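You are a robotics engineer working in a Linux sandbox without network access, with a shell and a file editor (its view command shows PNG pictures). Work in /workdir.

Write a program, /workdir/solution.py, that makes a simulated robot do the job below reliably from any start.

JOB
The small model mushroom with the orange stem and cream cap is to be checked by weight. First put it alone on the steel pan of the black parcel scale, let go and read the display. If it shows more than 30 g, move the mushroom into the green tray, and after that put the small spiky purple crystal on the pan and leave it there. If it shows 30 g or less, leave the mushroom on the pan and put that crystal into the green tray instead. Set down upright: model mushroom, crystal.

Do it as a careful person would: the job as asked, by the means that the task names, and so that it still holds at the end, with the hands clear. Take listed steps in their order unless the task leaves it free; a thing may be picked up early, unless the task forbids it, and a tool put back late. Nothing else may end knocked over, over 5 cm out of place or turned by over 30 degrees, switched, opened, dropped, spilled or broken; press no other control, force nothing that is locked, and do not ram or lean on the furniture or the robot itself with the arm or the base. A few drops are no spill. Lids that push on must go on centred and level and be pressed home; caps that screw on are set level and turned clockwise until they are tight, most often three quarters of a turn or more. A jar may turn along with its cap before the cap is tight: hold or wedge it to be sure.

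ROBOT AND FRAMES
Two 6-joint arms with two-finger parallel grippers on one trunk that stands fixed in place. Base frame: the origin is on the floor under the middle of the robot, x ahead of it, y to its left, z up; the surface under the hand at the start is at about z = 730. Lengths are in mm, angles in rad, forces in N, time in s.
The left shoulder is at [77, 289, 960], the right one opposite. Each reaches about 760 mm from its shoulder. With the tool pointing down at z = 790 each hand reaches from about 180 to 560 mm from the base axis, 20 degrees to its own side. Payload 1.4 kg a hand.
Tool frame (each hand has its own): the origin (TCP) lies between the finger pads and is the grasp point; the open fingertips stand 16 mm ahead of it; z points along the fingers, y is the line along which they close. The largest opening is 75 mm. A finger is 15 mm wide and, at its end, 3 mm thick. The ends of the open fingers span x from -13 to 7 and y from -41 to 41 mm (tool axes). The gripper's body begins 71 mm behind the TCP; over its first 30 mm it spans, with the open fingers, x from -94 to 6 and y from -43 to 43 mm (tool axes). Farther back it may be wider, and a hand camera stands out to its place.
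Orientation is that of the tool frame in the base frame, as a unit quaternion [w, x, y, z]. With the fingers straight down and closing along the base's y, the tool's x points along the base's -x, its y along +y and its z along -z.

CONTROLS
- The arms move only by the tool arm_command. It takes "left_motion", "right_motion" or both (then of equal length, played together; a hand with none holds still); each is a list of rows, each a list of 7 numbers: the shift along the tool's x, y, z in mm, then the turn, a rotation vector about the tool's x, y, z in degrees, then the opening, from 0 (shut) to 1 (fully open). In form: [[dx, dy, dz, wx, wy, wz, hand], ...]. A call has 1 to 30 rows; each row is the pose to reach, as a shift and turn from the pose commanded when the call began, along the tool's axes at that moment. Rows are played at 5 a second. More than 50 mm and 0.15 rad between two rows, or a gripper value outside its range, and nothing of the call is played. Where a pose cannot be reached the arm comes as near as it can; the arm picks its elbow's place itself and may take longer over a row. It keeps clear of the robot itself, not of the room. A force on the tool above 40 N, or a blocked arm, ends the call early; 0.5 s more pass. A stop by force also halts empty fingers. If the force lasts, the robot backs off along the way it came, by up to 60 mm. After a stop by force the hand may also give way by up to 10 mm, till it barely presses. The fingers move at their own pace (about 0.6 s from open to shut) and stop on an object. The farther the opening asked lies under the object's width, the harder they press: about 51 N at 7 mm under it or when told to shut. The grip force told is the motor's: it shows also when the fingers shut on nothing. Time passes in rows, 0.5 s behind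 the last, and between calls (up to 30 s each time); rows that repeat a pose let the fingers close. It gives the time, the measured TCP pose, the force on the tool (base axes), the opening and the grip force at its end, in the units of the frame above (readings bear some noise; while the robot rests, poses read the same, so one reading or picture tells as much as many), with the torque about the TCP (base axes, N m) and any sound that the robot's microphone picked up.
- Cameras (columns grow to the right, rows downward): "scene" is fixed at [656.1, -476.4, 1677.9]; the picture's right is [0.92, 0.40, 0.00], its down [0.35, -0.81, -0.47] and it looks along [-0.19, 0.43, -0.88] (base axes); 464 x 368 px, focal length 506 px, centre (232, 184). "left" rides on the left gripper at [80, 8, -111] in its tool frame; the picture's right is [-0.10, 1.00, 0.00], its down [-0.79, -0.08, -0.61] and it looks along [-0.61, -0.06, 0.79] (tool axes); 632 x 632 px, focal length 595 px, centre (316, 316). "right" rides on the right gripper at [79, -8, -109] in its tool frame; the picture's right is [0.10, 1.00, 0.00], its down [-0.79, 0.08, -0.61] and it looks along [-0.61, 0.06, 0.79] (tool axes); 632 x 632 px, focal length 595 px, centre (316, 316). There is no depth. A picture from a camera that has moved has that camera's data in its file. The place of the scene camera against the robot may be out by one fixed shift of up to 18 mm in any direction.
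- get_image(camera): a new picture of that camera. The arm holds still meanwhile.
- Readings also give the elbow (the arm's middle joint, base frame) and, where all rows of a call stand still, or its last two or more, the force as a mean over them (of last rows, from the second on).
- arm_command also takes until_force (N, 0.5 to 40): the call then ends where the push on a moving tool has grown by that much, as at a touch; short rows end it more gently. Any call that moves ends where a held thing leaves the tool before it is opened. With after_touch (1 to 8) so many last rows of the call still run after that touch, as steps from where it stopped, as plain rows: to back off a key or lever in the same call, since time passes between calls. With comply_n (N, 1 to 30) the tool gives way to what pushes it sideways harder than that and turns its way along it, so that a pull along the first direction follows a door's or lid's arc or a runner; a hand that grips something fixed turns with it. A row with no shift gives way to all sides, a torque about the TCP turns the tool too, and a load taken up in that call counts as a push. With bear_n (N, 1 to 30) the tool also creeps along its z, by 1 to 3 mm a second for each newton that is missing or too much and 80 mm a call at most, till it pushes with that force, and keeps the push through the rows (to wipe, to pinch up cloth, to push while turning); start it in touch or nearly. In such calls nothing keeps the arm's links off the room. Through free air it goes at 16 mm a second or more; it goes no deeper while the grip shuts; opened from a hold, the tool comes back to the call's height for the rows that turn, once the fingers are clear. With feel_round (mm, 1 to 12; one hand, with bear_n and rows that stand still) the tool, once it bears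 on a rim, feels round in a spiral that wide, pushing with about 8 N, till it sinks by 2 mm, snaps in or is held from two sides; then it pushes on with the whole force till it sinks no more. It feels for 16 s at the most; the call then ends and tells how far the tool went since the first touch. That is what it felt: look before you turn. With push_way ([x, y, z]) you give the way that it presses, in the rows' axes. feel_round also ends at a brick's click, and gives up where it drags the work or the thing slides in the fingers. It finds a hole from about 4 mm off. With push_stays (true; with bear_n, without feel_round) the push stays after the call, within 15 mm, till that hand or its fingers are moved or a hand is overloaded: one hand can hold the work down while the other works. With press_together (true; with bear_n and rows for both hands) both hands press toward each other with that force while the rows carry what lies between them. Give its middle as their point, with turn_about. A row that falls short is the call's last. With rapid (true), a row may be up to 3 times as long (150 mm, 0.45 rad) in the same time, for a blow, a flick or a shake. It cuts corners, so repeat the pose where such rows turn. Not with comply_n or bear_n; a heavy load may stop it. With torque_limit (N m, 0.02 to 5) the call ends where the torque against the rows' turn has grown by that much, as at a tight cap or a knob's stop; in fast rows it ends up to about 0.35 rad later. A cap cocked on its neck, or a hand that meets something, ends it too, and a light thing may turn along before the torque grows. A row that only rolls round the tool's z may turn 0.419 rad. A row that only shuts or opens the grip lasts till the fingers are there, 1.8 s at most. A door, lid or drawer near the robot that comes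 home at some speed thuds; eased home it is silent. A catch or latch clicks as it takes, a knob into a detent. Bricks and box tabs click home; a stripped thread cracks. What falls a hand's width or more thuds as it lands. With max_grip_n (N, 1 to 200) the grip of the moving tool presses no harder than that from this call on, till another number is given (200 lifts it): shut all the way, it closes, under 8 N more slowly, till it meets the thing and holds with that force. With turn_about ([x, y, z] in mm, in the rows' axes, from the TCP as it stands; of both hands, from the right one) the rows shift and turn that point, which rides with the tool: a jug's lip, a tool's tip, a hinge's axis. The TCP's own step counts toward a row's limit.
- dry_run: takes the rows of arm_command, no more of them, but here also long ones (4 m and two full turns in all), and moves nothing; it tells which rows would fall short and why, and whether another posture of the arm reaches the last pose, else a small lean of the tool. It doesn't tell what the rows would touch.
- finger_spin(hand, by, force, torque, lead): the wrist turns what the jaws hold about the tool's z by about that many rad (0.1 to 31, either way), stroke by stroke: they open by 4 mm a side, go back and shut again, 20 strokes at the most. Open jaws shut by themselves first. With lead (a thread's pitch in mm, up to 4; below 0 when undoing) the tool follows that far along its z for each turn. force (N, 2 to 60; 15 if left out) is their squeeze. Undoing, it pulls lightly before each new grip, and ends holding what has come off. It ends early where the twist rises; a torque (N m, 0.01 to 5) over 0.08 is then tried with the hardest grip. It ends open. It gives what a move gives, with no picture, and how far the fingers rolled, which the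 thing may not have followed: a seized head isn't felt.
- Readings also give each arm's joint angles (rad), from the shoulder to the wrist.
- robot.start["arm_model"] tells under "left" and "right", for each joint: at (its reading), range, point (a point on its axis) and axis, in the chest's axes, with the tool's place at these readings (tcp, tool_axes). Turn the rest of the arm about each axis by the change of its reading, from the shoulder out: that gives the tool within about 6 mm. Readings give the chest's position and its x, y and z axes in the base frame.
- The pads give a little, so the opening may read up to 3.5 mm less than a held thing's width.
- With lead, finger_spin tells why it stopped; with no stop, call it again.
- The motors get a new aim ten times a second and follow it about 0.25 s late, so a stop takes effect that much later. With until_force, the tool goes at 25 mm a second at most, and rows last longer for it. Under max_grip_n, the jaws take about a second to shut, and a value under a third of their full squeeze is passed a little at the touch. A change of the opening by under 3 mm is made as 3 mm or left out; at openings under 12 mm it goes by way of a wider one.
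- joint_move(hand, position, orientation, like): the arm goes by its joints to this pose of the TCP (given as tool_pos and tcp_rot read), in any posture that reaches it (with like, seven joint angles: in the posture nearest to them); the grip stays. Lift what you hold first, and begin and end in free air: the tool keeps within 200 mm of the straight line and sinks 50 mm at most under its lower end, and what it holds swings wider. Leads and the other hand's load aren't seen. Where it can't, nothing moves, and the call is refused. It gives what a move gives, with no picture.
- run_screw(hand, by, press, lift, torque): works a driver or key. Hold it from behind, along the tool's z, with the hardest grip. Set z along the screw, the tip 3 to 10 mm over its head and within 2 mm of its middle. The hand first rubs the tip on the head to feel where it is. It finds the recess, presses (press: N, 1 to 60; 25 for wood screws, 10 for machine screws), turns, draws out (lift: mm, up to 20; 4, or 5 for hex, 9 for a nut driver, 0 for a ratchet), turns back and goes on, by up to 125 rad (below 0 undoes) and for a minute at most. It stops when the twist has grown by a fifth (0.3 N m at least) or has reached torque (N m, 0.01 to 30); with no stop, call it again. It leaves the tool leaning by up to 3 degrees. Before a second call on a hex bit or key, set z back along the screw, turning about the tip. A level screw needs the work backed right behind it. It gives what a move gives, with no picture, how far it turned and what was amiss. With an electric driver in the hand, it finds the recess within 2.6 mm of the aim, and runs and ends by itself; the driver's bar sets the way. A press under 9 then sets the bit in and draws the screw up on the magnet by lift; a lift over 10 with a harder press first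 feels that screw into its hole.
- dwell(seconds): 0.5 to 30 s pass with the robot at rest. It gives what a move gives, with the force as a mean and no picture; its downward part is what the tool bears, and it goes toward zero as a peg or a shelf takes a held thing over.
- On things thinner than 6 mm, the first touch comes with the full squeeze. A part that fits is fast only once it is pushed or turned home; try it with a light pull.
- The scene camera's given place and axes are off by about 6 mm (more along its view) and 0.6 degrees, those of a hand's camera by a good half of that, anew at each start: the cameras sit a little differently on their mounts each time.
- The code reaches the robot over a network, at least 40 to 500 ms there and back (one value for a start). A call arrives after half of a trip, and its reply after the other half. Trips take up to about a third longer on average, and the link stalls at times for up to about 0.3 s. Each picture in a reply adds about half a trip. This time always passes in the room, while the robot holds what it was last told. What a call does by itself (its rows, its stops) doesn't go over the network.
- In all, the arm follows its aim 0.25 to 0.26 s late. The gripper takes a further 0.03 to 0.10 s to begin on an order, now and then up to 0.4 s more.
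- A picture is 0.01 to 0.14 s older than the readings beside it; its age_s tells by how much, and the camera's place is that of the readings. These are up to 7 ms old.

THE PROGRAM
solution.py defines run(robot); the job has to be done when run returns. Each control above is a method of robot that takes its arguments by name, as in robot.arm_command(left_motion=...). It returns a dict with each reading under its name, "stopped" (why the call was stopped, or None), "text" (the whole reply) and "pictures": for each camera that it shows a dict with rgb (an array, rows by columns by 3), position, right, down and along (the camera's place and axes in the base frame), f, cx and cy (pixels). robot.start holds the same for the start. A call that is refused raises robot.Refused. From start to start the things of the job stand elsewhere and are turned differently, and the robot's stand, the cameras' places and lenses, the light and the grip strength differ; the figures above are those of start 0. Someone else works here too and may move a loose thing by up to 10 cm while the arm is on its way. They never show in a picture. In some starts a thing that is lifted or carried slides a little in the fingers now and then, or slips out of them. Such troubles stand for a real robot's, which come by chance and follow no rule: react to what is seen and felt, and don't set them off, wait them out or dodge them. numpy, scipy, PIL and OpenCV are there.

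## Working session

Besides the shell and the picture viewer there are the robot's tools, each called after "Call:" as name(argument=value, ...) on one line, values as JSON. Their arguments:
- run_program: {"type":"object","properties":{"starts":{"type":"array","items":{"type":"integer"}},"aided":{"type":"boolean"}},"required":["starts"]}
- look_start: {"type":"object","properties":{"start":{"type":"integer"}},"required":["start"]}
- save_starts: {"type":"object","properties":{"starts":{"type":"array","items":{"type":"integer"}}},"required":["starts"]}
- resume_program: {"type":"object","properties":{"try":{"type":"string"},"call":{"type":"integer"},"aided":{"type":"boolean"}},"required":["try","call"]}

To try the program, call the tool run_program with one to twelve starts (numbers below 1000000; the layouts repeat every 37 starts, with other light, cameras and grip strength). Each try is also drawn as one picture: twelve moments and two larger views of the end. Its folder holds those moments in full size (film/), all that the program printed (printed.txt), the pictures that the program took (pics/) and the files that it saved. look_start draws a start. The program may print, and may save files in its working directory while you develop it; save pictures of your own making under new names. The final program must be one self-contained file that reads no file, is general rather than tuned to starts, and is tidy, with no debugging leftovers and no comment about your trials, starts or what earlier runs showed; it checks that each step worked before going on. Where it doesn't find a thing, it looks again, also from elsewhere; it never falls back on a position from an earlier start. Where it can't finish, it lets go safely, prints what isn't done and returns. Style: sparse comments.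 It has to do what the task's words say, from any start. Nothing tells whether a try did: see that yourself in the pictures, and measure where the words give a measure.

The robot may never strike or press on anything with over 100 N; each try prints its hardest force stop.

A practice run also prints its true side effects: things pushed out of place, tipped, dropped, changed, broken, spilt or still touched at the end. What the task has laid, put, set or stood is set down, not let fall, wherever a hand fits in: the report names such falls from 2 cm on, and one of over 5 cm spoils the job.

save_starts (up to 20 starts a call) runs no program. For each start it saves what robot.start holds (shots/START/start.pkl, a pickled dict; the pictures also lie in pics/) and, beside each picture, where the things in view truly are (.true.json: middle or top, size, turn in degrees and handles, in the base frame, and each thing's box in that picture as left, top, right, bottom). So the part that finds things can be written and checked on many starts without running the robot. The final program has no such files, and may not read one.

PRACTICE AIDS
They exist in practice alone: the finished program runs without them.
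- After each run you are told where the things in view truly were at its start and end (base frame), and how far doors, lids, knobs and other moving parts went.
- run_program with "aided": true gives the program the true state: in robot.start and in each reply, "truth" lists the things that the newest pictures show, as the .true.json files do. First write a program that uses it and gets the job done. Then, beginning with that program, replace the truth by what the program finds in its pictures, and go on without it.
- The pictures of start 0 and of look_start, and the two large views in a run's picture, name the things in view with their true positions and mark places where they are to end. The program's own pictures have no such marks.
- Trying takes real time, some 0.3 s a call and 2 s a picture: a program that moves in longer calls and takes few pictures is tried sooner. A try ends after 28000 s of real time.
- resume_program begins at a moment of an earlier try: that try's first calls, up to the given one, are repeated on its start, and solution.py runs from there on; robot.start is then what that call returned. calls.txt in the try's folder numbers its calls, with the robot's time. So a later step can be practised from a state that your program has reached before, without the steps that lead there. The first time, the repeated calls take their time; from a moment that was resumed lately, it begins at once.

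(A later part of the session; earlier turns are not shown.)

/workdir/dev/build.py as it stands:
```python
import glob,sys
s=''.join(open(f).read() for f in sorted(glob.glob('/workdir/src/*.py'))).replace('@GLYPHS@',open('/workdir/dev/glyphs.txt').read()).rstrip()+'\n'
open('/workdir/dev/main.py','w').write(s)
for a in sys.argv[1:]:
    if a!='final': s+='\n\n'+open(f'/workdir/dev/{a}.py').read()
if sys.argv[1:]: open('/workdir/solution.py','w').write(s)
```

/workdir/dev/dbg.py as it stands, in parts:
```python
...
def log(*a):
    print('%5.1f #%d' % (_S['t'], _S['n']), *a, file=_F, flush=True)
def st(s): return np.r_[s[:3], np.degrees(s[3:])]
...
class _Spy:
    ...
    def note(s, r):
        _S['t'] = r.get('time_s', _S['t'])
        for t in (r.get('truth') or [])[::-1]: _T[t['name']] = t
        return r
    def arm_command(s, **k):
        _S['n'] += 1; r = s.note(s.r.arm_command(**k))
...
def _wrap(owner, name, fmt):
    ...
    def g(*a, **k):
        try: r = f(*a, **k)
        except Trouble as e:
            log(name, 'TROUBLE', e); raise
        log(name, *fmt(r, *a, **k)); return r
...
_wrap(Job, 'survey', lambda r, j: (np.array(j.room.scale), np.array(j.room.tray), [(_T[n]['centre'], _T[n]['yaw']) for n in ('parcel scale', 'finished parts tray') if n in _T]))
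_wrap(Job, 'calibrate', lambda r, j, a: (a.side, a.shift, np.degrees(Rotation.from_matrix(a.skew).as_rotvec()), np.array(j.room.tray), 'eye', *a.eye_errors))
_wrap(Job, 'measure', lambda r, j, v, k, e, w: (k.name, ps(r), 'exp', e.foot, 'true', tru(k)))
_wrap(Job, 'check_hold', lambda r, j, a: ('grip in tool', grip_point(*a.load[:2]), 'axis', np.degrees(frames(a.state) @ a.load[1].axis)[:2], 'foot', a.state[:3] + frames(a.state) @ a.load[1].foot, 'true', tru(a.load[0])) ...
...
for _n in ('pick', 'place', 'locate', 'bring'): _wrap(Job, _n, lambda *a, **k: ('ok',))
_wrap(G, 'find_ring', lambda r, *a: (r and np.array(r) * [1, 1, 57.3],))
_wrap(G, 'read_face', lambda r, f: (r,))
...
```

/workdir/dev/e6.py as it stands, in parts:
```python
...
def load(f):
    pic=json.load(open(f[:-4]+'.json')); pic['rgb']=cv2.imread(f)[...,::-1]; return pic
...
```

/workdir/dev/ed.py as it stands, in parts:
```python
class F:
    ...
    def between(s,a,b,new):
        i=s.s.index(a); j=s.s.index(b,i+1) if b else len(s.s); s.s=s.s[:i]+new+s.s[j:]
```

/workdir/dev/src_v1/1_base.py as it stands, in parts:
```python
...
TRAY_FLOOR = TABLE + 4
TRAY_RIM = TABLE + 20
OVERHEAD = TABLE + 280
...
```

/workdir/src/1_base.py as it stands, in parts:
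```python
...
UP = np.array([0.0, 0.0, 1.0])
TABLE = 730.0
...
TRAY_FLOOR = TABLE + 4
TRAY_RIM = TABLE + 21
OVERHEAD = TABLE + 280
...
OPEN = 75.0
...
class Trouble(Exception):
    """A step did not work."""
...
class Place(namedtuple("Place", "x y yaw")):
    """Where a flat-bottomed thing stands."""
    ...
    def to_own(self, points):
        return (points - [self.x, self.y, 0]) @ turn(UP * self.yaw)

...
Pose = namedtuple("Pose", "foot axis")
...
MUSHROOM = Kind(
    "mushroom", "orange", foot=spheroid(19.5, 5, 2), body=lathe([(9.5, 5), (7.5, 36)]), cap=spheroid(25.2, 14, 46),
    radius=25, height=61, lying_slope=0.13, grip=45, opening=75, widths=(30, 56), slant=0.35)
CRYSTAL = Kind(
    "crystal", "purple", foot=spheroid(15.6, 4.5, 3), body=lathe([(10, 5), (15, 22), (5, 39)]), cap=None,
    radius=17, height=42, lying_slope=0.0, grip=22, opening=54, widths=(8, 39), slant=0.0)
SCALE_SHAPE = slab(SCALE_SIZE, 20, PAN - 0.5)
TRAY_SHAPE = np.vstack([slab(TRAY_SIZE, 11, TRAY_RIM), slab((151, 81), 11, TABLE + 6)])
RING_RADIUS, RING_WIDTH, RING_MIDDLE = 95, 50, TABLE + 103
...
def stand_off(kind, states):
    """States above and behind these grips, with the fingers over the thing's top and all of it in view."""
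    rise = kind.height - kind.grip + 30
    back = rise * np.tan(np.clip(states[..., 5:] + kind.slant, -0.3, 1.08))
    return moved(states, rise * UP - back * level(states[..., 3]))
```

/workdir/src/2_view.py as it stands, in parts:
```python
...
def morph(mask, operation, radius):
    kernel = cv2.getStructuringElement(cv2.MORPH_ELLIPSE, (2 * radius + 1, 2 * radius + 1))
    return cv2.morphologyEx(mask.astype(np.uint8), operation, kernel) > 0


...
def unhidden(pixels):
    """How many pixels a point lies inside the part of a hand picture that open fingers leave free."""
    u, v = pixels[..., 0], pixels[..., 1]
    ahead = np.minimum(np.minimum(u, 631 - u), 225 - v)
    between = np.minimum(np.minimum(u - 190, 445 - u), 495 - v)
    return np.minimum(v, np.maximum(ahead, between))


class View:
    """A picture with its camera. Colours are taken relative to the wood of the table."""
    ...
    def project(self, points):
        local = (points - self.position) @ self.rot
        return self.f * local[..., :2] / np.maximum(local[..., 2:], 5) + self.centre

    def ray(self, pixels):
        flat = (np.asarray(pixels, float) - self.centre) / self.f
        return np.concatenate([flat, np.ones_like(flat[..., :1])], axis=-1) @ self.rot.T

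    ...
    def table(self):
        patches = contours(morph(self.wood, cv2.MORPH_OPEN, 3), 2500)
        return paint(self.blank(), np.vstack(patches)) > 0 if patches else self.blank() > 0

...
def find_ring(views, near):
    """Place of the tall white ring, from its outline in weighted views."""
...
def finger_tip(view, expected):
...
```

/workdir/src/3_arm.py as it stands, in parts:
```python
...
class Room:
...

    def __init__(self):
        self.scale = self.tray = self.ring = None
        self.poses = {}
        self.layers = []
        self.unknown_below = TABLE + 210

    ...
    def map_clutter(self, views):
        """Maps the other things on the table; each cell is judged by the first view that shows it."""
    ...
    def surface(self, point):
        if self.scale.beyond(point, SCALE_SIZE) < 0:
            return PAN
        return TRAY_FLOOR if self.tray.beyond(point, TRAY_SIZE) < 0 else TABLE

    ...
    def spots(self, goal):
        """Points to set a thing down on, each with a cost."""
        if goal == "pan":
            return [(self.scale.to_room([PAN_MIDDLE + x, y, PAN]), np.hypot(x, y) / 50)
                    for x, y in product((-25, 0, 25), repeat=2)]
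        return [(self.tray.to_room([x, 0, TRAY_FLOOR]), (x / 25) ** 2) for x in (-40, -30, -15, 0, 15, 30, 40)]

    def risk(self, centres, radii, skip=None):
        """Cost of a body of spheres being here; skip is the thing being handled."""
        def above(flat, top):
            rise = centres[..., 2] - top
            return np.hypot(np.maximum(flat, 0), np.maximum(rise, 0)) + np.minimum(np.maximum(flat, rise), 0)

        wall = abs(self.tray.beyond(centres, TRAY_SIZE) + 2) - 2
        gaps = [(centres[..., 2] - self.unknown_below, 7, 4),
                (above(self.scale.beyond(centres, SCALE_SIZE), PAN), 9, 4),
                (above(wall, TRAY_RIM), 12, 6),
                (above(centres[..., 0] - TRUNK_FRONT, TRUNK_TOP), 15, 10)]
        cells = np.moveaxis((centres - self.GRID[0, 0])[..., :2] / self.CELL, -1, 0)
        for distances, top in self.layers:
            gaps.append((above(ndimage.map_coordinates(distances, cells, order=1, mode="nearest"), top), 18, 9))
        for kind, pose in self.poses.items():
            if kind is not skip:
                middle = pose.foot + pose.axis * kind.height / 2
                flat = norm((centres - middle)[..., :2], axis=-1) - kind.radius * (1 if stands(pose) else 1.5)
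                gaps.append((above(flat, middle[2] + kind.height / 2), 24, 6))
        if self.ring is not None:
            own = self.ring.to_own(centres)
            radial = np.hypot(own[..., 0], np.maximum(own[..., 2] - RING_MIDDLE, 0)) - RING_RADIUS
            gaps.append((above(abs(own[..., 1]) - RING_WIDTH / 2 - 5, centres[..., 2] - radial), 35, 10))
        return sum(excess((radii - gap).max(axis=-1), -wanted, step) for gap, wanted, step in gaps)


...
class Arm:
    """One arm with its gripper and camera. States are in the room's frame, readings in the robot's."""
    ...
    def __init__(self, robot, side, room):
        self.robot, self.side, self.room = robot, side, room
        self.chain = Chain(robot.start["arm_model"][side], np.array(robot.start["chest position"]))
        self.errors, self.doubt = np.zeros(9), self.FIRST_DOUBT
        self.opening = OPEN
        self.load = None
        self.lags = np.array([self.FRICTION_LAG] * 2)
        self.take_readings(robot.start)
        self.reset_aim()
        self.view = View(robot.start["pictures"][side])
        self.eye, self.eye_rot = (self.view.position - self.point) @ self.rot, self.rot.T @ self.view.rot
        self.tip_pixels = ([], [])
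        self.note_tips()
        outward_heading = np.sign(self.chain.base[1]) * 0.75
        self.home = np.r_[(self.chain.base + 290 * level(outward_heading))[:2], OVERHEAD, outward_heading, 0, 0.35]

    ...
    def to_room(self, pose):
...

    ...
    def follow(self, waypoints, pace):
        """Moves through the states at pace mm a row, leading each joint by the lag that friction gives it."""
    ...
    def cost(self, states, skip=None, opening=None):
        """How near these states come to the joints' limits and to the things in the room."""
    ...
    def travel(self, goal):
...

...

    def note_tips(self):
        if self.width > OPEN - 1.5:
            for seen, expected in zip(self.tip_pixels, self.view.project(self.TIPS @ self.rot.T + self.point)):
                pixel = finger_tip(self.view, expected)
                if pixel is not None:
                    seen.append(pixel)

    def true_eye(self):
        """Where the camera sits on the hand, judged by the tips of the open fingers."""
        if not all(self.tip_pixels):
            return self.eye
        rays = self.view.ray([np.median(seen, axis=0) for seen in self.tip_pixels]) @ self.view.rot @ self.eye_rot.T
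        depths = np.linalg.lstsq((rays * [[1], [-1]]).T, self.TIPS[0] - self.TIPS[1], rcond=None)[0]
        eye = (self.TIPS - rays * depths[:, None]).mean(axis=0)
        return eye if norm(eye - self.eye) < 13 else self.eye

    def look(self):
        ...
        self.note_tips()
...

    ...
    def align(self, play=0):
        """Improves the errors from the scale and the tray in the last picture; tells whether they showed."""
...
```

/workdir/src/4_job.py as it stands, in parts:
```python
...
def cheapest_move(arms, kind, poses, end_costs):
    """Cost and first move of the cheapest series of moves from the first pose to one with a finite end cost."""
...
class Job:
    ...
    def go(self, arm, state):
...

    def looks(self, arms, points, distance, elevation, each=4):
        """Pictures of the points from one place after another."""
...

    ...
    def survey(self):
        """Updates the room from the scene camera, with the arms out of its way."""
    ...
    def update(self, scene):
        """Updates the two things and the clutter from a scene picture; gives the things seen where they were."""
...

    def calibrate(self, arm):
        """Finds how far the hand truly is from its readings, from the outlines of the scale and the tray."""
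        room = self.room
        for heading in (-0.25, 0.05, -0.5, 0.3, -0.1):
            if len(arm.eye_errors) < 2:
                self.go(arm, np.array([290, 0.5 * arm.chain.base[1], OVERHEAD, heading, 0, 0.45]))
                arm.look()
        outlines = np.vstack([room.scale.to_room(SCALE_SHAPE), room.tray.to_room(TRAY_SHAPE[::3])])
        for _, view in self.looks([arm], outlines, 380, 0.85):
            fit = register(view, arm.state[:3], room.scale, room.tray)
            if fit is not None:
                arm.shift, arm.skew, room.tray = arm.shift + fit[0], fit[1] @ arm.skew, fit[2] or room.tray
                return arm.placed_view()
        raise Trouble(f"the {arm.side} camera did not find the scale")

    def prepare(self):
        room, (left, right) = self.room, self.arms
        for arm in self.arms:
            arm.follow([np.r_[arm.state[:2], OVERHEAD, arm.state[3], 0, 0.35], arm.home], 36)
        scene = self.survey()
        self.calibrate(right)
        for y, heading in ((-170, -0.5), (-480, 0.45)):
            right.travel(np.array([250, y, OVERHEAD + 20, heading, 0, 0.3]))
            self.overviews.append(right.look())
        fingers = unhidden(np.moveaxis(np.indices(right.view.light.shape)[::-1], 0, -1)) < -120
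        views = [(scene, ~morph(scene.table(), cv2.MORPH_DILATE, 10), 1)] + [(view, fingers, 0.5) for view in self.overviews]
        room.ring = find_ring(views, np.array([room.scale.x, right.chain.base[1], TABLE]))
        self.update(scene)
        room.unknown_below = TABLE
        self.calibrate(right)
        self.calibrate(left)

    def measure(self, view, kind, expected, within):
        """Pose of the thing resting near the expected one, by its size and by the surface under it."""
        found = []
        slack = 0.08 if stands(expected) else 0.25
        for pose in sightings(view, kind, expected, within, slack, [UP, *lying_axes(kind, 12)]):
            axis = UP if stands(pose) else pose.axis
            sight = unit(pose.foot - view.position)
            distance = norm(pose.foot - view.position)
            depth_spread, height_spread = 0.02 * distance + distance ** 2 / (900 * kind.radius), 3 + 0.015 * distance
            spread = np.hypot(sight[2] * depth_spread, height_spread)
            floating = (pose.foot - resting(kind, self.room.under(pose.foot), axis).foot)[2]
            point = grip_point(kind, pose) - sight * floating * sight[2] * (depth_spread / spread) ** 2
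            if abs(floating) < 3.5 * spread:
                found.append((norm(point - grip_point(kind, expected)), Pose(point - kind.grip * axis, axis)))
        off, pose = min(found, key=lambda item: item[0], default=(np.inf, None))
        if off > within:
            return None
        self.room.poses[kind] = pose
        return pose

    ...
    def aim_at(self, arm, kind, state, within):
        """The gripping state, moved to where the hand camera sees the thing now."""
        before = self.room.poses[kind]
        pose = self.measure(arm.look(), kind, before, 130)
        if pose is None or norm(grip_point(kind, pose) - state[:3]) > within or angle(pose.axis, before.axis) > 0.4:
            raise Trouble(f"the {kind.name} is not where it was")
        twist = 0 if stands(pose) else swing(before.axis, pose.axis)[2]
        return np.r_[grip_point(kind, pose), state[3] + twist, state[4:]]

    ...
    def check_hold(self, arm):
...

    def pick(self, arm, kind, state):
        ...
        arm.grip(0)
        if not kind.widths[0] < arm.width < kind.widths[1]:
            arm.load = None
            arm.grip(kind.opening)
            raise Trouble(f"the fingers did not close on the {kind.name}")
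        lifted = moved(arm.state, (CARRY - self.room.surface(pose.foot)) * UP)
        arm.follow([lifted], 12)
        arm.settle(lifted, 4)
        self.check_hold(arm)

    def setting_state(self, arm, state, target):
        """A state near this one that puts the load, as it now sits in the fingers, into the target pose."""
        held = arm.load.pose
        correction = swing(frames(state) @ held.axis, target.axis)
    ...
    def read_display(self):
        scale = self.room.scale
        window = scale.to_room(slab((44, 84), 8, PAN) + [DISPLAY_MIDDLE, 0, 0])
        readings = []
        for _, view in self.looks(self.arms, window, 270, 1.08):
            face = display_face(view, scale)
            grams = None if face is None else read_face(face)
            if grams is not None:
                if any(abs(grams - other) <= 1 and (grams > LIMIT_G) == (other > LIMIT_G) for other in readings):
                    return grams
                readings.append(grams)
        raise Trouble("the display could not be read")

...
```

View /workdir/view/a.png

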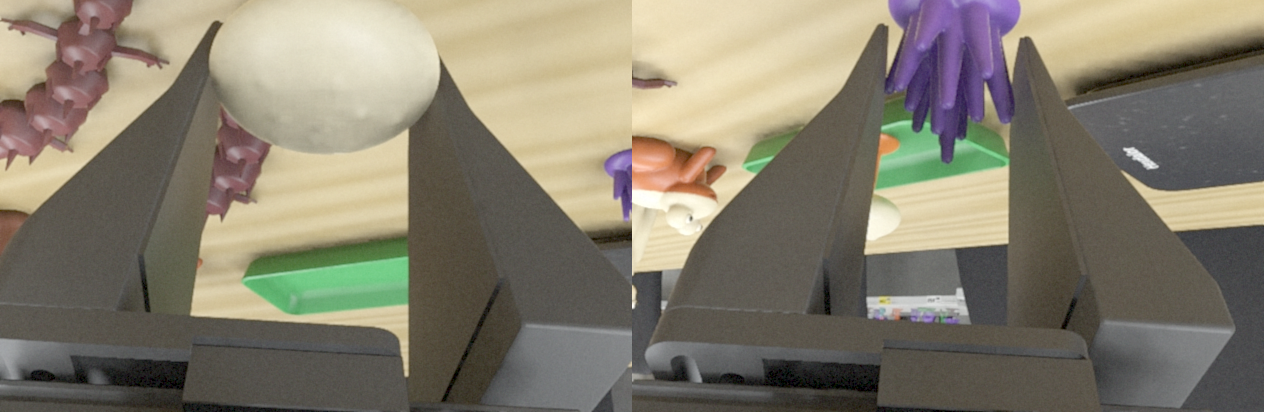

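```bash
cd /workdir && python3 - <<'E'
import sys; sys.path.insert(0,'dev')
from ed import F
with F('src/1_base.py') as f:
    f.r('TRAY_RIM = TABLE + 21','TRAY_RIM = TABLE + 20')
with F('src/3_arm.py') as f:
    f.between('    BODY = ','    def __init__','''    # The hand as spheres in the tool's frame: x, y, z, radius.
    BODY = [[x, y, -86, 23] for x in (-12, -44, -76) for y in (-32, 0, 32)] + [[-44, 0, -125, 44], [-50, 0, -186, 66]]
    FINGER = np.array([[-3, 2, 9, 7], [-5, 3, -6, 9], [-8, 5, -29, 14], [-5, 14, -56, 14], [-30, 9, -58, 18]])

''')
    f.r('''            gaps.append((above(abs(own[..., 1]) - RING_WIDTH / 2 - 5, centres[..., 2] - radial), 35, 10))''',
'''            gap = above(abs(own[..., 1]) - RING_WIDTH / 2 - 3, centres[..., 2] - radial)
            gaps += [(gap, 35, 12), (gap, 14, 4)]''')
    f.r('''        self.tip_pixels = ([], [])
''','''        self.tips, self.tips_seen = [None, None], []
''')
    f.between('    def note_tips','        depths = ','''    def note_tips(self):
        """Keeps the pixel of each open fingertip once two pictures agree on it."""
        for i, expected in enumerate(self.view.project(self.TIPS @ self.rot.T + self.point)):
            pixel = finger_tip(self.view, expected) if i not in self.tips and self.width > OPEN - 1.5 else None
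            if pixel is not None:
                if any(norm(pixel - other) < 2.5 for other in self.tips_seen):
                    self.tips[i] = pixel
                self.tips_seen.append(pixel)

    def true_eye(self):
        """Where the camera sits on the hand, judged by the fingertips."""
        if len(self.tips) < 2:
            return self.eye
        rays = self.view.ray([self.tips[0], self.tips[1]]) @ self.view.rot @ self.eye_rot.T
''')
    f.r('self.tips, self.tips_seen = [None, None], []','self.tips, self.tips_seen = {}, []')
with F('src/4_job.py') as f:
    f.between('    def calibrate','    def measure','''    def calibrate(self, arm):
        """Finds how far the hand truly is from its readings, from the outlines of the scale and the tray."""
        for heading in (-0.25, 0.05, -0.5, 0.3, -0.1, 0.5, -0.35):
            if len(arm.tips) < 2:
                self.go(arm, np.array([290, 0.5 * arm.chain.base[1], OVERHEAD, heading, 0, 0.45]))
                arm.look()
        outlines = np.vstack([self.room.scale.to_room(SCALE_SHAPE), self.room.tray.to_room(TRAY_SHAPE[::3])])
        fits = 0
        for _ in self.looks([arm], outlines, 380, 0.85):
            fits += arm.align(play=3)
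            if fits == 2:
                break
        if fits == 0:
            raise Trouble(f"the {arm.side} camera did not find the scale")

    def look_round(self, arm, scene):
        """Takes pictures of the crowded side of the table, and finds the tall ring in them."""
        fingers = unhidden(np.moveaxis(np.indices(arm.view.light.shape)[::-1], 0, -1)) < -120
        for x, y, heading in ((290, -150, -0.5), (280, -480, 0.45), (360, -120, -0.9), (340, -330, 0), (380, -560, 0.7)):
            arm.travel(np.array([x, y, OVERHEAD + 10, heading, 0, 0.3]))
            self.overviews.append(arm.look())
            if len(self.overviews) > 1:
                views = [(scene, ~morph(scene.table(), cv2.MORPH_DILATE, 10), 1)]
                views += [(view, fingers, 0.5) for view in self.overviews]
                self.room.ring = find_ring(views, np.array([self.room.scale.x, arm.chain.base[1], TABLE]))
                if self.room.ring is not None:
                    return

    def prepare(self):
        left, right = self.arms
        for arm in self.arms:
            arm.follow([np.r_[arm.state[:2], OVERHEAD, arm.state[3], 0, 0.35], arm.home], 36)
            arm.look()
        scene = self.survey()
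        self.calibrate(left)
        self.calibrate(right)
        self.look_round(right, scene)
        self.update(scene)
        self.room.unknown_below = TABLE

''')
    f.r('''        before = self.room.poses[kind]
        pose = self.measure(arm.look(), kind, before, 130)
''','''        before, view = self.room.poses[kind], arm.look()
        if self.room.surface(before.foot) != TABLE and norm((state - arm.state)[:3]) > 30:
            arm.align()
        pose = self.measure(view, kind, before, 130)
''')
    f.r('''            self.check_hold(arm)
            state = self.setting_state(arm, state, target)
''','''            self.check_hold(arm)
            if room.surface(target.foot) == TRAY_FLOOR:
                arm.align()
            state = self.setting_state(arm, state, target)
''')
    f.r('''        for _, view in self.looks(self.arms, window, 270, 1.08):
''','''        for arm, view in self.looks(self.arms, window, 270, 1.08):
            arm.align()
''')
with F('dev/dbg.py') as f:
    f.between("_wrap(Job, 'calibrate'","_wrap(Job, 'measure'",'''_wrap(Job, 'calibrate', lambda r, j, a: (a.side, np.array(j.room.tray), 'eye', len(a.tips), a.true_eye() - a.eye))
_al = Arm.align
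def _align(a, **k):
    s = a.state; r = _al(a, **k); log('align', a.side, r, st(a.state - s), np.degrees(a.errors[:6]), a.errors[6:]); return r
Arm.align = _align
_wrap(Arm, 'correct_height', lambda r, a, d: (round(d, 1),))
''')
    f.r("        for t in (r.get('truth') or [])[::-1]: _T[t['name']] = t","""        for t in (r.get('truth') or [])[::-1]:
            o = _T.get(t['name']); _T[t['name']] = t
            if o and t['name'] not in ('model mushroom', 'model crystal') and norm(np.subtract(o['centre'], t['centre'])) > 1.5: log('MOVED', t['name'], o['centre'], t['centre'])""")
    f.r("lambda r, *a: (r and np.array(r) * [1, 1, 57.3],))","lambda r, *a: (r and np.array(r) * [1, 1, 57.3] - np.array(_S['job'].room.scale) * [1, 1, 0] - [0, -455, 38],))")
E
python3 dev/build.py dbg; cat > dev/e14.py <<'E'
from e6 import *
def job(s):
    class R: start=pickle.load(open(f'shots/{s}/start.pkl','rb'))
    j=Job(R); T={}
    for c in ('scene','left','right'):
        for t in json.load(open(f'shots/{s}/pics/000_{c}.true.json'))['things']: T.setdefault(t['name'],t)
    r=j.room; r.scale=Place(*T['parcel scale']['centre'][:2],0.); r.tray=Place(*T['finished parts tray']['centre'][:2],np.radians(T['finished parts tray']['yaw']))
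    r.ring=Place(r.scale.x,r.scale.y-455,np.radians(38)); r.unknown_below=TABLE
    for k in (MUSHROOM,CRYSTAL): r.poses[k]=Pose(np.r_[T['model '+k.name]['centre'][:2],TABLE],UP)
    r.map_clutter([View(R.start['pictures']['scene'])]); return j
def gap(j,a,st,k):
    S={}; j.room.risk=lambda c,r,skip=None:S.update(c=c,r=r) or 0
    a.cost(st,k,k.opening); del j.room.risk
    own=j.room.ring.to_own(S['c']); g=np.hypot(np.maximum(np.hypot(own[:,0],own[:,2]-RING_MIDDLE)-95,0),np.maximum(abs(own[:,1])-25,0))-S['r']; return int(g.min()),int(g.argmin())
D=[1,1,1,57.3,57.3,57.3]
if __name__=='__main__':
  for s in range(27):
    j=job(s); sp=j.room.spots('pan')
    c,m=cheapest_move(j.arms,MUSHROOM,[j.room.poses[MUSHROOM]]+[Pose(p,UP) for p,_ in sp],[np.inf]+[c for _,c in sp])
    print(s,round(c,1),m.arm.side,np.int32(m.pick*D),gap(j,m.arm,m.pick,MUSHROOM),gap(j,m.arm,stand_off(MUSHROOM,m.pick),MUSHROOM))
E
python3 dev/e14.py
```

```text
0 7.1 right [ 561 -276  775  -59    0   40] (32, 20) (98, 16)
1 6.4 right [ 552 -199  775  -38    0   30] (36, 20) (78, 20)
2 6.4 right [ 527 -200  775  -37    0   30] (35, 20) (80, 6)
3 7.7 right [ 532 -228  775  -66    0   40] (28, 6) (109, 16)
4 7.9 right [ 505 -232  775  -66    0   35] (25, 6) (86, 16)
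5 7.6 right [ 563 -235  775  -67    0   40] (29, 20) (97, 16)
6 6.6 right [ 566 -159  775  -34    0   35] (32, 20) (72, 16)
7 6.7 right [ 513 -217  775  -64    0   30] (35, 20) (85, 6)
8 6.6 right [ 414 -227  775  -25    0   40] (35, 6) (107, 6)
9 8.2 right [ 590 -227  775  -54    0   40] (26, 6) (98, 16)
10 11.0 right [ 542 -294  775   63    0    0] (25, 21) (21, 14)
11 6.5 right [ 521 -163  775  -33    0   30] (31, 20) (55, 20)
12 7.6 right [ 453 -237  775  -65    0   45] (36, 6) (121, 16)
13 6.0 right [ 528 -161  775   16    0   25] (69, 21) (52, 19)
14 6.0 right [ 522 -160  775   16    0   30] (56, 19) (57, 20)
15 6.5 right [ 464 -277  775  -46    0   35] (36, 6) (103, 6)
16 6.0 right [ 478 -169  775   17    0   25] (50, 19) (44, 19)
17 6.1 right [ 560 -248  775   -6    0   25] (33, 19) (37, 20)
18 7.2 right [ 532 -269  775  -83    0   35] (36, 6) (113, 6)
19 7.2 right [ 499 -280  775  -72    0   40] (37, 6) (125, 6)
20 7.8 right [ 607 -135  775  -33    0   35] (73, 19) (91, 20)
21 6.2 right [539 -78 775  24   0  35] (89, 19) (67, 19)
22 9.0 right [ 546 -184  775  -61    0   35] (18, 6) (82, 16)
23 6.2 right [ 535 -159  775  -20    0   30] (37, 19) (44, 20)
24 6.1 right [ 524 -195  775  -12    0   25] (43, 19) (45, 19)
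25 6.6 right [ 464 -227  775  -27    0   40] (36, 6) (109, 6)
26 15.5 right [ 653 -229  775  -55    0   55] (16, 20) (45, 16)
```

Call:
run_program(starts=[9,10,26,22,13,15,17,20], aided=true)

```text
start 9: the program ran to its end; ended at 4 s after 1 calls; force stops 0; side effects: none; picture: runs/010_start9/film.png
truly, at the start (base frame, mm): model mushroom middle [590.0, -227.0, 761.0], turned -32.0 degrees; parcel scale pan top [518.0, 90.0, 748.0], turned -90.0 degrees; finished parts tray middle [716.0, 47.0, 740.0], turned -14.0 degrees; model crystal middle [452.0, -79.0, 751.0], turned 13.0 degrees; parcel scale tare button middle [414.0, 35.0, 749.0], slid to -0.0 (shut 0.0, open 2.0); parcel scale middle [500.0, 90.0, 739.0], turned -90.0 degrees; ring diorama middle [500.0, -365.0, 829.0], turned -142.0 degrees; model cat middle [419.0, -268.0, 750.0], turned -126.0 degrees; model penguin middle [435.0, -150.0, 747.0], turned -144.0 degrees; model frog middle [500.0, -160.0, 745.0], turned -142.0 degrees; model turtle middle [436.0, -208.0, 738.0], turned -121.0 degrees
truly, at the end (base frame, mm): model mushroom middle [590.0, -227.0, 761.0], turned -32.0 degrees; parcel scale pan top [518.0, 90.0, 748.0], turned -90.0 degrees; finished parts tray middle [716.0, 47.0, 740.0], turned -14.0 degrees; model crystal middle [452.0, -79.0, 751.0], turned 13.0 degrees; ring diorama middle [500.0, -365.0, 829.0], turned -142.0 degrees; model cat middle [419.0, -268.0, 750.0], turned -126.0 degrees; model turtle middle [436.0, -208.0, 738.0], turned -121.0 degrees
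truly, parts that move: parcel scale tare button slides from 0 (shut) to 2 (open) mm: -0 at the start, -0 to -0 on the way, -0 at the end
File "solution.py", line 817, in command
    reply = self.robot.arm_command(**{f"{self.side}_motion": rows}, **options)
  File "solution.py", line 1429, in arm_command
    _S['n'] += 1; r = s.note(s.r.arm_command(**k))
                      ~~~~~~^^^^^^^^^^^^^^^^^^^^^^
  File "solution.py", line 1426, in note
    if o and t['name'] not in ('model mushroom', 'model crystal') and norm(np.subtract(o['centre'], t['centre'])) > 1.5: log('MOVED', t['name'], o['centre'], t['centre'])
                                                                                       ~^^^^^^^^^^
KeyError: 'centre'

start 10: the program ran to its end; ended at 4 s after 1 calls; force stops 0; side effects: none; picture: runs/010_start10/film.png
truly, at the start (base frame, mm): model mushroom middle [542.0, -294.0, 761.0], turned -83.0 degrees; parcel scale pan top [418.0, 90.0, 748.0], turned -90.0 degrees; finished parts tray middle [636.0, 25.0, 740.0], turned 3.0 degrees; model crystal middle [450.0, -71.0, 751.0], turned 130.0 degrees; parcel scale tare button middle [314.0, 35.0, 749.0], slid to -0.0 (shut 0.0, open 2.0); ring diorama middle [400.0, -365.0, 829.0], turned -142.0 degrees; parcel scale middle [400.0, 90.0, 739.0], turned -90.0 degrees; model penguin middle [335.0, -150.0, 747.0], turned -144.0 degrees; model cat middle [319.0, -268.0, 750.0], turned -126.0 degrees; model frog middle [400.0, -160.0, 745.0], turned -142.0 degrees; model turtle middle [336.0, -208.0, 738.0], turned -121.0 degrees; second jointed lizard sixth link middle [595.0, -280.0, 735.0], turned to -14.0 degrees (shut -30.0, open 30.0); first jointed lizard sixth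 link middle [560.0, -248.0, 735.0], turned to -14.0 degrees (shut -30.0, open 30.0)
truly, at the end (base frame, mm): model mushroom middle [542.0, -294.0, 761.0], turned -83.0 degrees; parcel scale pan top [418.0, 90.0, 748.0], turned -90.0 degrees; finished parts tray middle [636.0, 25.0, 740.0], turned 3.0 degrees; model crystal middle [450.0, -71.0, 751.0], turned 130.0 degrees; ring diorama middle [400.0, -365.0, 829.0], turned -142.0 degrees; model cat middle [319.0, -268.0, 750.0], turned -126.0 degrees; model turtle middle [336.0, -208.0, 738.0], turned -121.0 degrees; second jointed lizard sixth link middle [595.0, -280.0, 735.0], turned to -14.0 degrees (shut -30.0, open 30.0); first jointed lizard sixth link middle [560.0, -248.0, 735.0], turned to -14.0 degrees (shut -30.0, open 30.0)
truly, parts that move: parcel scale tare button slides from 0 (shut) to 2 (open) mm: -0 at the start, -0 to -0 on the way, -0 at the end; second jointed lizard sixth link turns from -30 (shut) to 30 (open) degrees: -14 at the start, -14 to -14 on the way, -14 at the end; first jointed lizard sixth link turns from -30 (shut) to 30 (open) degrees: -14 at the start, -14 to -14 on the way, -14 at the end
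File "solution.py", line 817, in command
    reply = self.robot.arm_command(**{f"{self.side}_motion": rows}, **options)
  File "solution.py", line 1429, in arm_command
    _S['n'] += 1; r = s.note(s.r.arm_command(**k))
                      ~~~~~~^^^^^^^^^^^^^^^^^^^^^^
  File "solution.py", line 1426, in note
    if o and t['name'] not in ('model mushroom', 'model crystal') and norm(np.subtract(o['centre'], t['centre'])) > 1.5: log('MOVED', t['name'], o['centre'], t['centre'])
                                                                                       ~^^^^^^^^^^
KeyError: 'centre'

start 26: the program ran to its end; ended at 4 s after 1 calls; force stops 0; side effects: none; picture: runs/010_start26/film.png
truly, at the start (base frame, mm): model mushroom middle [653.0, -229.0, 761.0], turned -95.0 degrees; parcel scale pan top [518.0, 140.0, 748.0], turned -90.0 degrees; finished parts tray middle [681.0, 166.0, 740.0], turned 88.0 degrees; model crystal middle [530.0, 10.0, 751.0], turned 107.0 degrees; parcel scale tare button middle [414.0, 85.0, 749.0], slid to -0.0 (shut 0.0, open 2.0); parcel scale middle [500.0, 140.0, 739.0], turned -90.0 degrees; ring diorama middle [500.0, -315.0, 829.0], turned -142.0 degrees; model penguin middle [435.0, -100.0, 747.0], turned -144.0 degrees; model frog middle [500.0, -110.0, 745.0], turned -142.0 degrees; model cat middle [419.0, -218.0, 750.0], turned -126.0 degrees; model turtle middle [436.0, -158.0, 738.0], turned -121.0 degrees
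truly, at the end (base frame, mm): model mushroom middle [653.0, -229.0, 761.0], turned -95.0 degrees; parcel scale pan top [518.0, 140.0, 748.0], turned -90.0 degrees; finished parts tray middle [681.0, 166.0, 740.0], turned 88.0 degrees; model crystal middle [530.0, 10.0, 751.0], turned 107.0 degrees; ring diorama middle [500.0, -315.0, 829.0], turned -142.0 degrees; model cat middle [419.0, -218.0, 750.0], turned -126.0 degrees; model turtle middle [436.0, -158.0, 738.0], turned -121.0 degrees
truly, parts that move: parcel scale tare button slides from 0 (shut) to 2 (open) mm: -0 at the start, -0 to -0 on the way, -0 at the end
File "solution.py", line 817, in command
    reply = self.robot.arm_command(**{f"{self.side}_motion": rows}, **options)
  File "solution.py", line 1429, in arm_command
    _S['n'] += 1; r = s.note(s.r.arm_command(**k))
                      ~~~~~~^^^^^^^^^^^^^^^^^^^^^^
  File "solution.py", line 1426, in note
    if o and t['name'] not in ('model mushroom', 'model crystal') and norm(np.subtract(o['centre'], t['centre'])) > 1.5: log('MOVED', t['name'], o['centre'], t['centre'])
                                                                                       ~^^^^^^^^^^
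KeyError: 'centre'

start 22: the program ran to its end; ended at 3 s after 1 calls; force stops 0; side effects: none; picture: runs/010_start22/film.png
truly, at the start (base frame, mm): model mushroom middle [546.0, -184.0, 761.0], turned 178.0 degrees; parcel scale pan top [468.0, 140.0, 748.0], turned -90.0 degrees; finished parts tray middle [675.0, 158.0, 740.0], turned -15.0 degrees; model crystal middle [548.0, 8.0, 751.0], turned 91.0 degrees; parcel scale tare button middle [364.0, 85.0, 749.0], slid to -0.0 (shut 0.0, open 2.0); parcel scale middle [450.0, 140.0, 739.0], turned -90.0 degrees; ring diorama middle [450.0, -315.0, 829.0], turned -142.0 degrees; model penguin middle [385.0, -100.0, 747.0], turned -144.0 degrees; model frog middle [450.0, -110.0, 745.0], turned -142.0 degrees; model cat middle [369.0, -218.0, 750.0], turned -126.0 degrees; model turtle middle [386.0, -158.0, 738.0], turned -121.0 degrees
truly, at the end (base frame, mm): model mushroom middle [546.0, -184.0, 761.0], turned 178.0 degrees; parcel scale pan top [468.0, 140.0, 748.0], turned -90.0 degrees; finished parts tray middle [675.0, 158.0, 740.0], turned -15.0 degrees; model crystal middle [548.0, 8.0, 751.0], turned 91.0 degrees; ring diorama middle [450.0, -315.0, 829.0], turned -142.0 degrees; model cat middle [369.0, -218.0, 750.0], turned -126.0 degrees; model turtle middle [386.0, -158.0, 738.0], turned -121.0 degrees; model penguin middle [385.0, -100.0, 747.0], turned -144.0 degrees
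truly, parts that move: parcel scale tare button slides from 0 (shut) to 2 (open) mm: -0 at the start, -0 to -0 on the way, -0 at the end
File "solution.py", line 817, in command
    reply = self.robot.arm_command(**{f"{self.side}_motion": rows}, **options)
  File "solution.py", line 1429, in arm_command
    _S['n'] += 1; r = s.note(s.r.arm_command(**k))
                      ~~~~~~^^^^^^^^^^^^^^^^^^^^^^
  File "solution.py", line 1426, in note
    if o and t['name'] not in ('model mushroom', 'model crystal') and norm(np.subtract(o['centre'], t['centre'])) > 1.5: log('MOVED', t['name'], o['centre'], t['centre'])
                                                                                       ~^^^^^^^^^^
KeyError: 'centre'

start 13: the program ran to its end; ended at 3 s after 1 calls; force stops 0; side effects: none; picture: runs/010_start13/film.png
truly, at the start (base frame, mm): model mushroom middle [528.0, -161.0, 761.0], turned -50.0 degrees; parcel scale pan top [418.0, 90.0, 748.0], turned -90.0 degrees; finished parts tray middle [577.0, 82.0, 740.0], turned -92.0 degrees; model crystal middle [418.0, -46.0, 751.0], turned -49.0 degrees; parcel scale middle [400.0, 90.0, 739.0], turned -90.0 degrees; parcel scale tare button middle [314.0, 35.0, 749.0], slid to -0.0 (shut 0.0, open 2.0); ring diorama middle [400.0, -365.0, 829.0], turned -142.0 degrees; model cat middle [319.0, -268.0, 750.0], turned -126.0 degrees; model penguin middle [335.0, -150.0, 747.0], turned -144.0 degrees; model turtle middle [336.0, -208.0, 738.0], turned -121.0 degrees; model frog middle [400.0, -160.0, 745.0], turned -142.0 degrees
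truly, at the end (base frame, mm): model mushroom middle [528.0, -161.0, 761.0], turned -50.0 degrees; parcel scale pan top [418.0, 90.0, 748.0], turned -90.0 degrees; finished parts tray middle [577.0, 82.0, 740.0], turned -92.0 degrees; model crystal middle [418.0, -46.0, 751.0], turned -49.0 degrees; ring diorama middle [400.0, -365.0, 829.0], turned -142.0 degrees; model cat middle [319.0, -268.0, 750.0], turned -126.0 degrees; model turtle middle [336.0, -208.0, 738.0], turned -121.0 degrees; model penguin middle [335.0, -150.0, 747.0], turned -144.0 degrees; model frog middle [400.0, -160.0, 745.0], turned -142.0 degrees
truly, parts that move: parcel scale tare button slides from 0 (shut) to 2 (open) mm: -0 at the start, -0 to -0 on the way, -0 at the end
File "solution.py", line 817, in command
    reply = self.robot.arm_command(**{f"{self.side}_motion": rows}, **options)
  File "solution.py", line 1429, in arm_command
    _S['n'] += 1; r = s.note(s.r.arm_command(**k))
                      ~~~~~~^^^^^^^^^^^^^^^^^^^^^^
  File "solution.py", line 1426, in note
    if o and t['name'] not in ('model mushroom', 'model crystal') and norm(np.subtract(o['centre'], t['centre'])) > 1.5: log('MOVED', t['name'], o['centre'], t['centre'])
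                                                                                       ~^^^^^^^^^^
KeyError: 'centre'

start 15: the program ran to its end; ended at 4 s after 1 calls; force stops 0; side effects: none; picture: runs/010_start15/film.png
truly, at the start (base frame, mm): model mushroom middle [464.0, -277.0, 761.0], turned -105.0 degrees; parcel scale pan top [468.0, 40.0, 748.0], turned -90.0 degrees; finished parts tray middle [666.0, -1.0, 740.0], turned 158.0 degrees; model crystal middle [505.0, -84.0, 751.0], turned -159.0 degrees; ring diorama middle [450.0, -415.0, 829.0], turned -142.0 degrees; parcel scale tare button middle [364.0, -15.0, 749.0], slid to -0.0 (shut 0.0, open 2.0); model cat middle [369.0, -318.0, 750.0], turned -126.0 degrees; parcel scale middle [450.0, 40.0, 739.0], turned -90.0 degrees; model turtle middle [386.0, -258.0, 738.0], turned -121.0 degrees; model penguin middle [385.0, -200.0, 747.0], turned -144.0 degrees; model frog middle [450.0, -210.0, 745.0], turned -142.0 degrees
truly, at the end (base frame, mm): model mushroom middle [464.0, -277.0, 761.0], turned -105.0 degrees; parcel scale pan top [468.0, 40.0, 748.0], turned -90.0 degrees; finished parts tray middle [666.0, -1.0, 740.0], turned 158.0 degrees; model crystal middle [505.0, -84.0, 751.0], turned -159.0 degrees; ring diorama middle [450.0, -415.0, 829.0], turned -142.0 degrees; model cat middle [369.0, -318.0, 750.0], turned -126.0 degrees; model turtle middle [386.0, -258.0, 738.0], turned -121.0 degrees; model penguin middle [385.0, -200.0, 747.0], turned -144.0 degrees; model frog middle [450.0, -210.0, 745.0], turned -142.0 degrees
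truly, parts that move: parcel scale tare button slides from 0 (shut) to 2 (open) mm: -0 at the start, -0 to -0 on the way, -0 at the end
File "solution.py", line 817, in command
    reply = self.robot.arm_command(**{f"{self.side}_motion": rows}, **options)
  File "solution.py", line 1429, in arm_command
    _S['n'] += 1; r = s.note(s.r.arm_command(**k))
                      ~~~~~~^^^^^^^^^^^^^^^^^^^^^^
  File "solution.py", line 1426, in note
    if o and t['name'] not in ('model mushroom', 'model crystal') and norm(np.subtract(o['centre'], t['centre'])) > 1.5: log('MOVED', t['name'], o['centre'], t['centre'])
                                                                                       ~^^^^^^^^^^
KeyError: 'centre'

start 17: the program ran to its end; ended at 4 s after 1 calls; force stops 0; side effects: none; picture: runs/010_start17/film.png
truly, at the start (base frame, mm): model mushroom middle [560.0, -248.0, 761.0], turned -65.0 degrees; parcel scale pan top [468.0, 40.0, 748.0], turned -90.0 degrees; finished parts tray middle [690.0, 26.0, 740.0], turned -73.0 degrees; model crystal middle [538.0, -127.0, 751.0], turned 9.0 degrees; ring diorama middle [450.0, -415.0, 829.0], turned -142.0 degrees; parcel scale tare button middle [364.0, -15.0, 749.0], slid to -0.0 (shut 0.0, open 2.0); model cat middle [369.0, -318.0, 750.0], turned -126.0 degrees; parcel scale middle [450.0, 40.0, 739.0], turned -90.0 degrees; model turtle middle [386.0, -258.0, 738.0], turned -121.0 degrees; model penguin middle [385.0, -200.0, 747.0], turned -144.0 degrees; model frog middle [450.0, -210.0, 745.0], turned -142.0 degrees
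truly, at the end (base frame, mm): model mushroom middle [560.0, -248.0, 761.0], turned -65.0 degrees; parcel scale pan top [468.0, 40.0, 748.0], turned -90.0 degrees; finished parts tray middle [690.0, 26.0, 740.0], turned -73.0 degrees; model crystal middle [538.0, -127.0, 751.0], turned 9.0 degrees; ring diorama middle [450.0, -415.0, 829.0], turned -142.0 degrees; model cat middle [369.0, -318.0, 750.0], turned -126.0 degrees; model turtle middle [386.0, -258.0, 738.0], turned -121.0 degrees; model penguin middle [385.0, -200.0, 747.0], turned -144.0 degrees; model frog middle [450.0, -210.0, 745.0], turned -142.0 degrees
truly, parts that move: parcel scale tare button slides from 0 (shut) to 2 (open) mm: -0 at the start, -0 to -0 on the way, -0 at the end
File "solution.py", line 817, in command
    reply = self.robot.arm_command(**{f"{self.side}_motion": rows}, **options)
  File "solution.py", line 1429, in arm_command
    _S['n'] += 1; r = s.note(s.r.arm_command(**k))
                      ~~~~~~^^^^^^^^^^^^^^^^^^^^^^
  File "solution.py", line 1426, in note
    if o and t['name'] not in ('model mushroom', 'model crystal') and norm(np.subtract(o['centre'], t['centre'])) > 1.5: log('MOVED', t['name'], o['centre'], t['centre'])
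                                                                                       ~^^^^^^^^^^
KeyError: 'centre'

start 20: the program ran to its end; ended at 3 s after 1 calls; force stops 0; side effects: none; picture: runs/010_start20/film.png
truly, at the start (base frame, mm): model mushroom middle [607.0, -135.0, 761.0], turned 14.0 degrees; parcel scale pan top [468.0, 140.0, 748.0], turned -90.0 degrees; finished parts tray middle [702.0, 200.0, 740.0], turned -7.0 degrees; model crystal middle [589.0, -28.0, 751.0], turned 104.0 degrees; model penguin middle [385.0, -100.0, 747.0], turned -144.0 degrees; parcel scale tare button middle [364.0, 85.0, 749.0], slid to -0.0 (shut 0.0, open 2.0); model turtle middle [386.0, -158.0, 738.0], turned -121.0 degrees; parcel scale middle [450.0, 140.0, 739.0], turned -90.0 degrees; model cat middle [369.0, -218.0, 750.0], turned -126.0 degrees; model frog middle [450.0, -110.0, 745.0], turned -142.0 degrees; ring diorama middle [450.0, -315.0, 829.0], turned -142.0 degrees; first jointed lizard sixth link middle [610.0, -198.0, 735.0], turned to -14.0 degrees (shut -30.0, open 30.0); first jointed lizard fifth link middle [638.0, -186.0, 736.0], turned to -22.0 degrees (shut -30.0, open 30.0); first jointed lizard fourth link middle [660.0, -167.0, 736.0], turned to -16.0 degrees (shut -30.0, open 30.0); second jointed lizard sixth link middle [645.0, -230.0, 735.0], turned to -14.0 degrees (shut -30.0, open 30.0); first jointed lizard third link middle [674.0, -142.0, 737.0], turned to 8.0 degrees (shut -30.0, open 30.0)
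truly, at the end (base frame, mm): model mushroom middle [607.0, -135.0, 761.0], turned 14.0 degrees; parcel scale pan top [468.0, 140.0, 748.0], turned -90.0 degrees; finished parts tray middle [702.0, 200.0, 740.0], turned -7.0 degrees; model crystal middle [589.0, -28.0, 751.0], turned 104.0 degrees; model penguin middle [385.0, -100.0, 747.0], turned -144.0 degrees; model turtle middle [386.0, -158.0, 738.0], turned -121.0 degrees; model cat middle [369.0, -218.0, 750.0], turned -126.0 degrees; model frog middle [450.0, -110.0, 745.0], turned -142.0 degrees; ring diorama middle [450.0, -315.0, 829.0], turned -142.0 degrees; parcel scale tare button middle [364.0, 85.0, 749.0], slid to -0.0 (shut 0.0, open 2.0); parcel scale middle [450.0, 140.0, 739.0], turned -90.0 degrees; first jointed lizard sixth link middle [610.0, -198.0, 735.0], turned to -14.0 degrees (shut -30.0, open 30.0); first jointed lizard fifth link middle [638.0, -186.0, 736.0], turned to -22.0 degrees (shut -30.0, open 30.0); first jointed lizard fourth link middle [660.0, -167.0, 736.0], turned to -16.0 degrees (shut -30.0, open 30.0); second jointed lizard sixth link middle [645.0, -230.0, 735.0], turned to -14.0 degrees (shut -30.0, open 30.0); first jointed lizard third link middle [674.0, -142.0, 737.0], turned to 8.0 degrees (shut -30.0, open 30.0)
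truly, parts that move: parcel scale tare button slides from 0 (shut) to 2 (open) mm: -0 at the start, -0 to -0 on the way, -0 at the end; first jointed lizard sixth link turns from -30 (shut) to 30 (open) degrees: -14 at the start, -14 to -14 on the way, -14 at the end; first jointed lizard fifth link turns from -30 (shut) to 30 (open) degrees: -22 at the start, -22 to -22 on the way, -22 at the end; first jointed lizard fourth link turns from -30 (shut) to 30 (open) degrees: -16 at the start, -16 to -16 on the way, -16 at the end; second jointed lizard sixth link turns from -30 (shut) to 30 (open) degrees: -14 at the start, -14 to -14 on the way, -14 at the end; first jointed lizard third link turns from -30 (shut) to 30 (open) degrees: 8 at the start, 8 to 8 on the way, 8 at the end
File "solution.py", line 817, in command
    reply = self.robot.arm_command(**{f"{self.side}_motion": rows}, **options)
  File "solution.py", line 1429, in arm_command
    _S['n'] += 1; r = s.note(s.r.arm_command(**k))
                      ~~~~~~^^^^^^^^^^^^^^^^^^^^^^
  File "solution.py", line 1426, in note
    if o and t['name'] not in ('model mushroom', 'model crystal') and norm(np.subtract(o['centre'], t['centre'])) > 1.5: log('MOVED', t['name'], o['centre'], t['centre'])
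                                                                                       ~^^^^^^^^^^
KeyError: 'centre'
```

```bash
cd /workdir && sed -i "s/if o and t\['name'\] not in/if o and 'centre' in t and t['name'] not in/" dev/dbg.py && python3 dev/build.py dbg
```

```text
(no output)
```

Call:
run_program(starts=[9], aided=true)

```text
start 9: the program ran to its end; ended at 232 s after 134 calls; force stops 0; side effects: none; picture: runs/011_start9/film.png
truly, at the start (base frame, mm): model mushroom middle [590.0, -227.0, 761.0], turned -32.0 degrees; parcel scale pan top [518.0, 90.0, 748.0], turned -90.0 degrees; finished parts tray middle [716.0, 47.0, 740.0], turned -14.0 degrees; model crystal middle [452.0, -79.0, 751.0], turned 13.0 degrees; parcel scale tare button middle [414.0, 35.0, 749.0], slid to -0.0 (shut 0.0, open 2.0); parcel scale middle [500.0, 90.0, 739.0], turned -90.0 degrees; ring diorama middle [500.0, -365.0, 829.0], turned -142.0 degrees; model cat middle [419.0, -268.0, 750.0], turned -126.0 degrees; model penguin middle [435.0, -150.0, 747.0], turned -144.0 degrees; model frog middle [500.0, -160.0, 745.0], turned -142.0 degrees; model turtle middle [436.0, -208.0, 738.0], turned -121.0 degrees
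truly, at the end (base frame, mm): model mushroom middle [693.0, 54.0, 765.0], turned 67.0 degrees; parcel scale pan top [518.0, 90.0, 748.0], turned -90.0 degrees; finished parts tray middle [716.0, 47.0, 740.0], turned -14.0 degrees; model crystal middle [529.0, 85.0, 769.0], turned 33.0 degrees; ring diorama middle [500.0, -365.0, 829.0], turned -142.0 degrees; model cat middle [419.0, -268.0, 750.0], turned -126.0 degrees; model turtle middle [436.0, -208.0, 738.0], turned -121.0 degrees
truly, parts that move: parcel scale tare button slides from 0 (shut) to 2 (open) mm: -0 at the start, -0 to -0 on the way, -0 at the end; first jointed lizard sixth link turns from -30 (shut) to 30 (open) degrees: -14 at the start, -14 to -14 on the way, -14 at the end; first jointed lizard fifth link turns from -30 (shut) to 30 (open) degrees: -22 at the start, -22 to -22 on the way, -22 at the end; first jointed lizard fourth link turns from -30 (shut) to 30 (open) degrees: -16 at the start, -16 to -16 on the way, -16 at the end; first jointed lizard third link turns from -30 (shut) to 30 (open) degrees: 8 at the start, 8 to 8 on the way, 8 at the end; first jointed lizard second link turns from -30 (shut) to 30 (open) degrees: 18 at the start, 18 to 18 on the way, 18 at the end; second jointed lizard sixth link turns from -30 (shut) to 30 (open) degrees: -14 at the start, -14 to -14 on the way, -14 at the end; first jointed lizard first link turns from -30 (shut) to 30 (open) degrees: 14 at the start, 14 to 14 on the way, 14 at the end
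The display shows 55 g.
Done.
```

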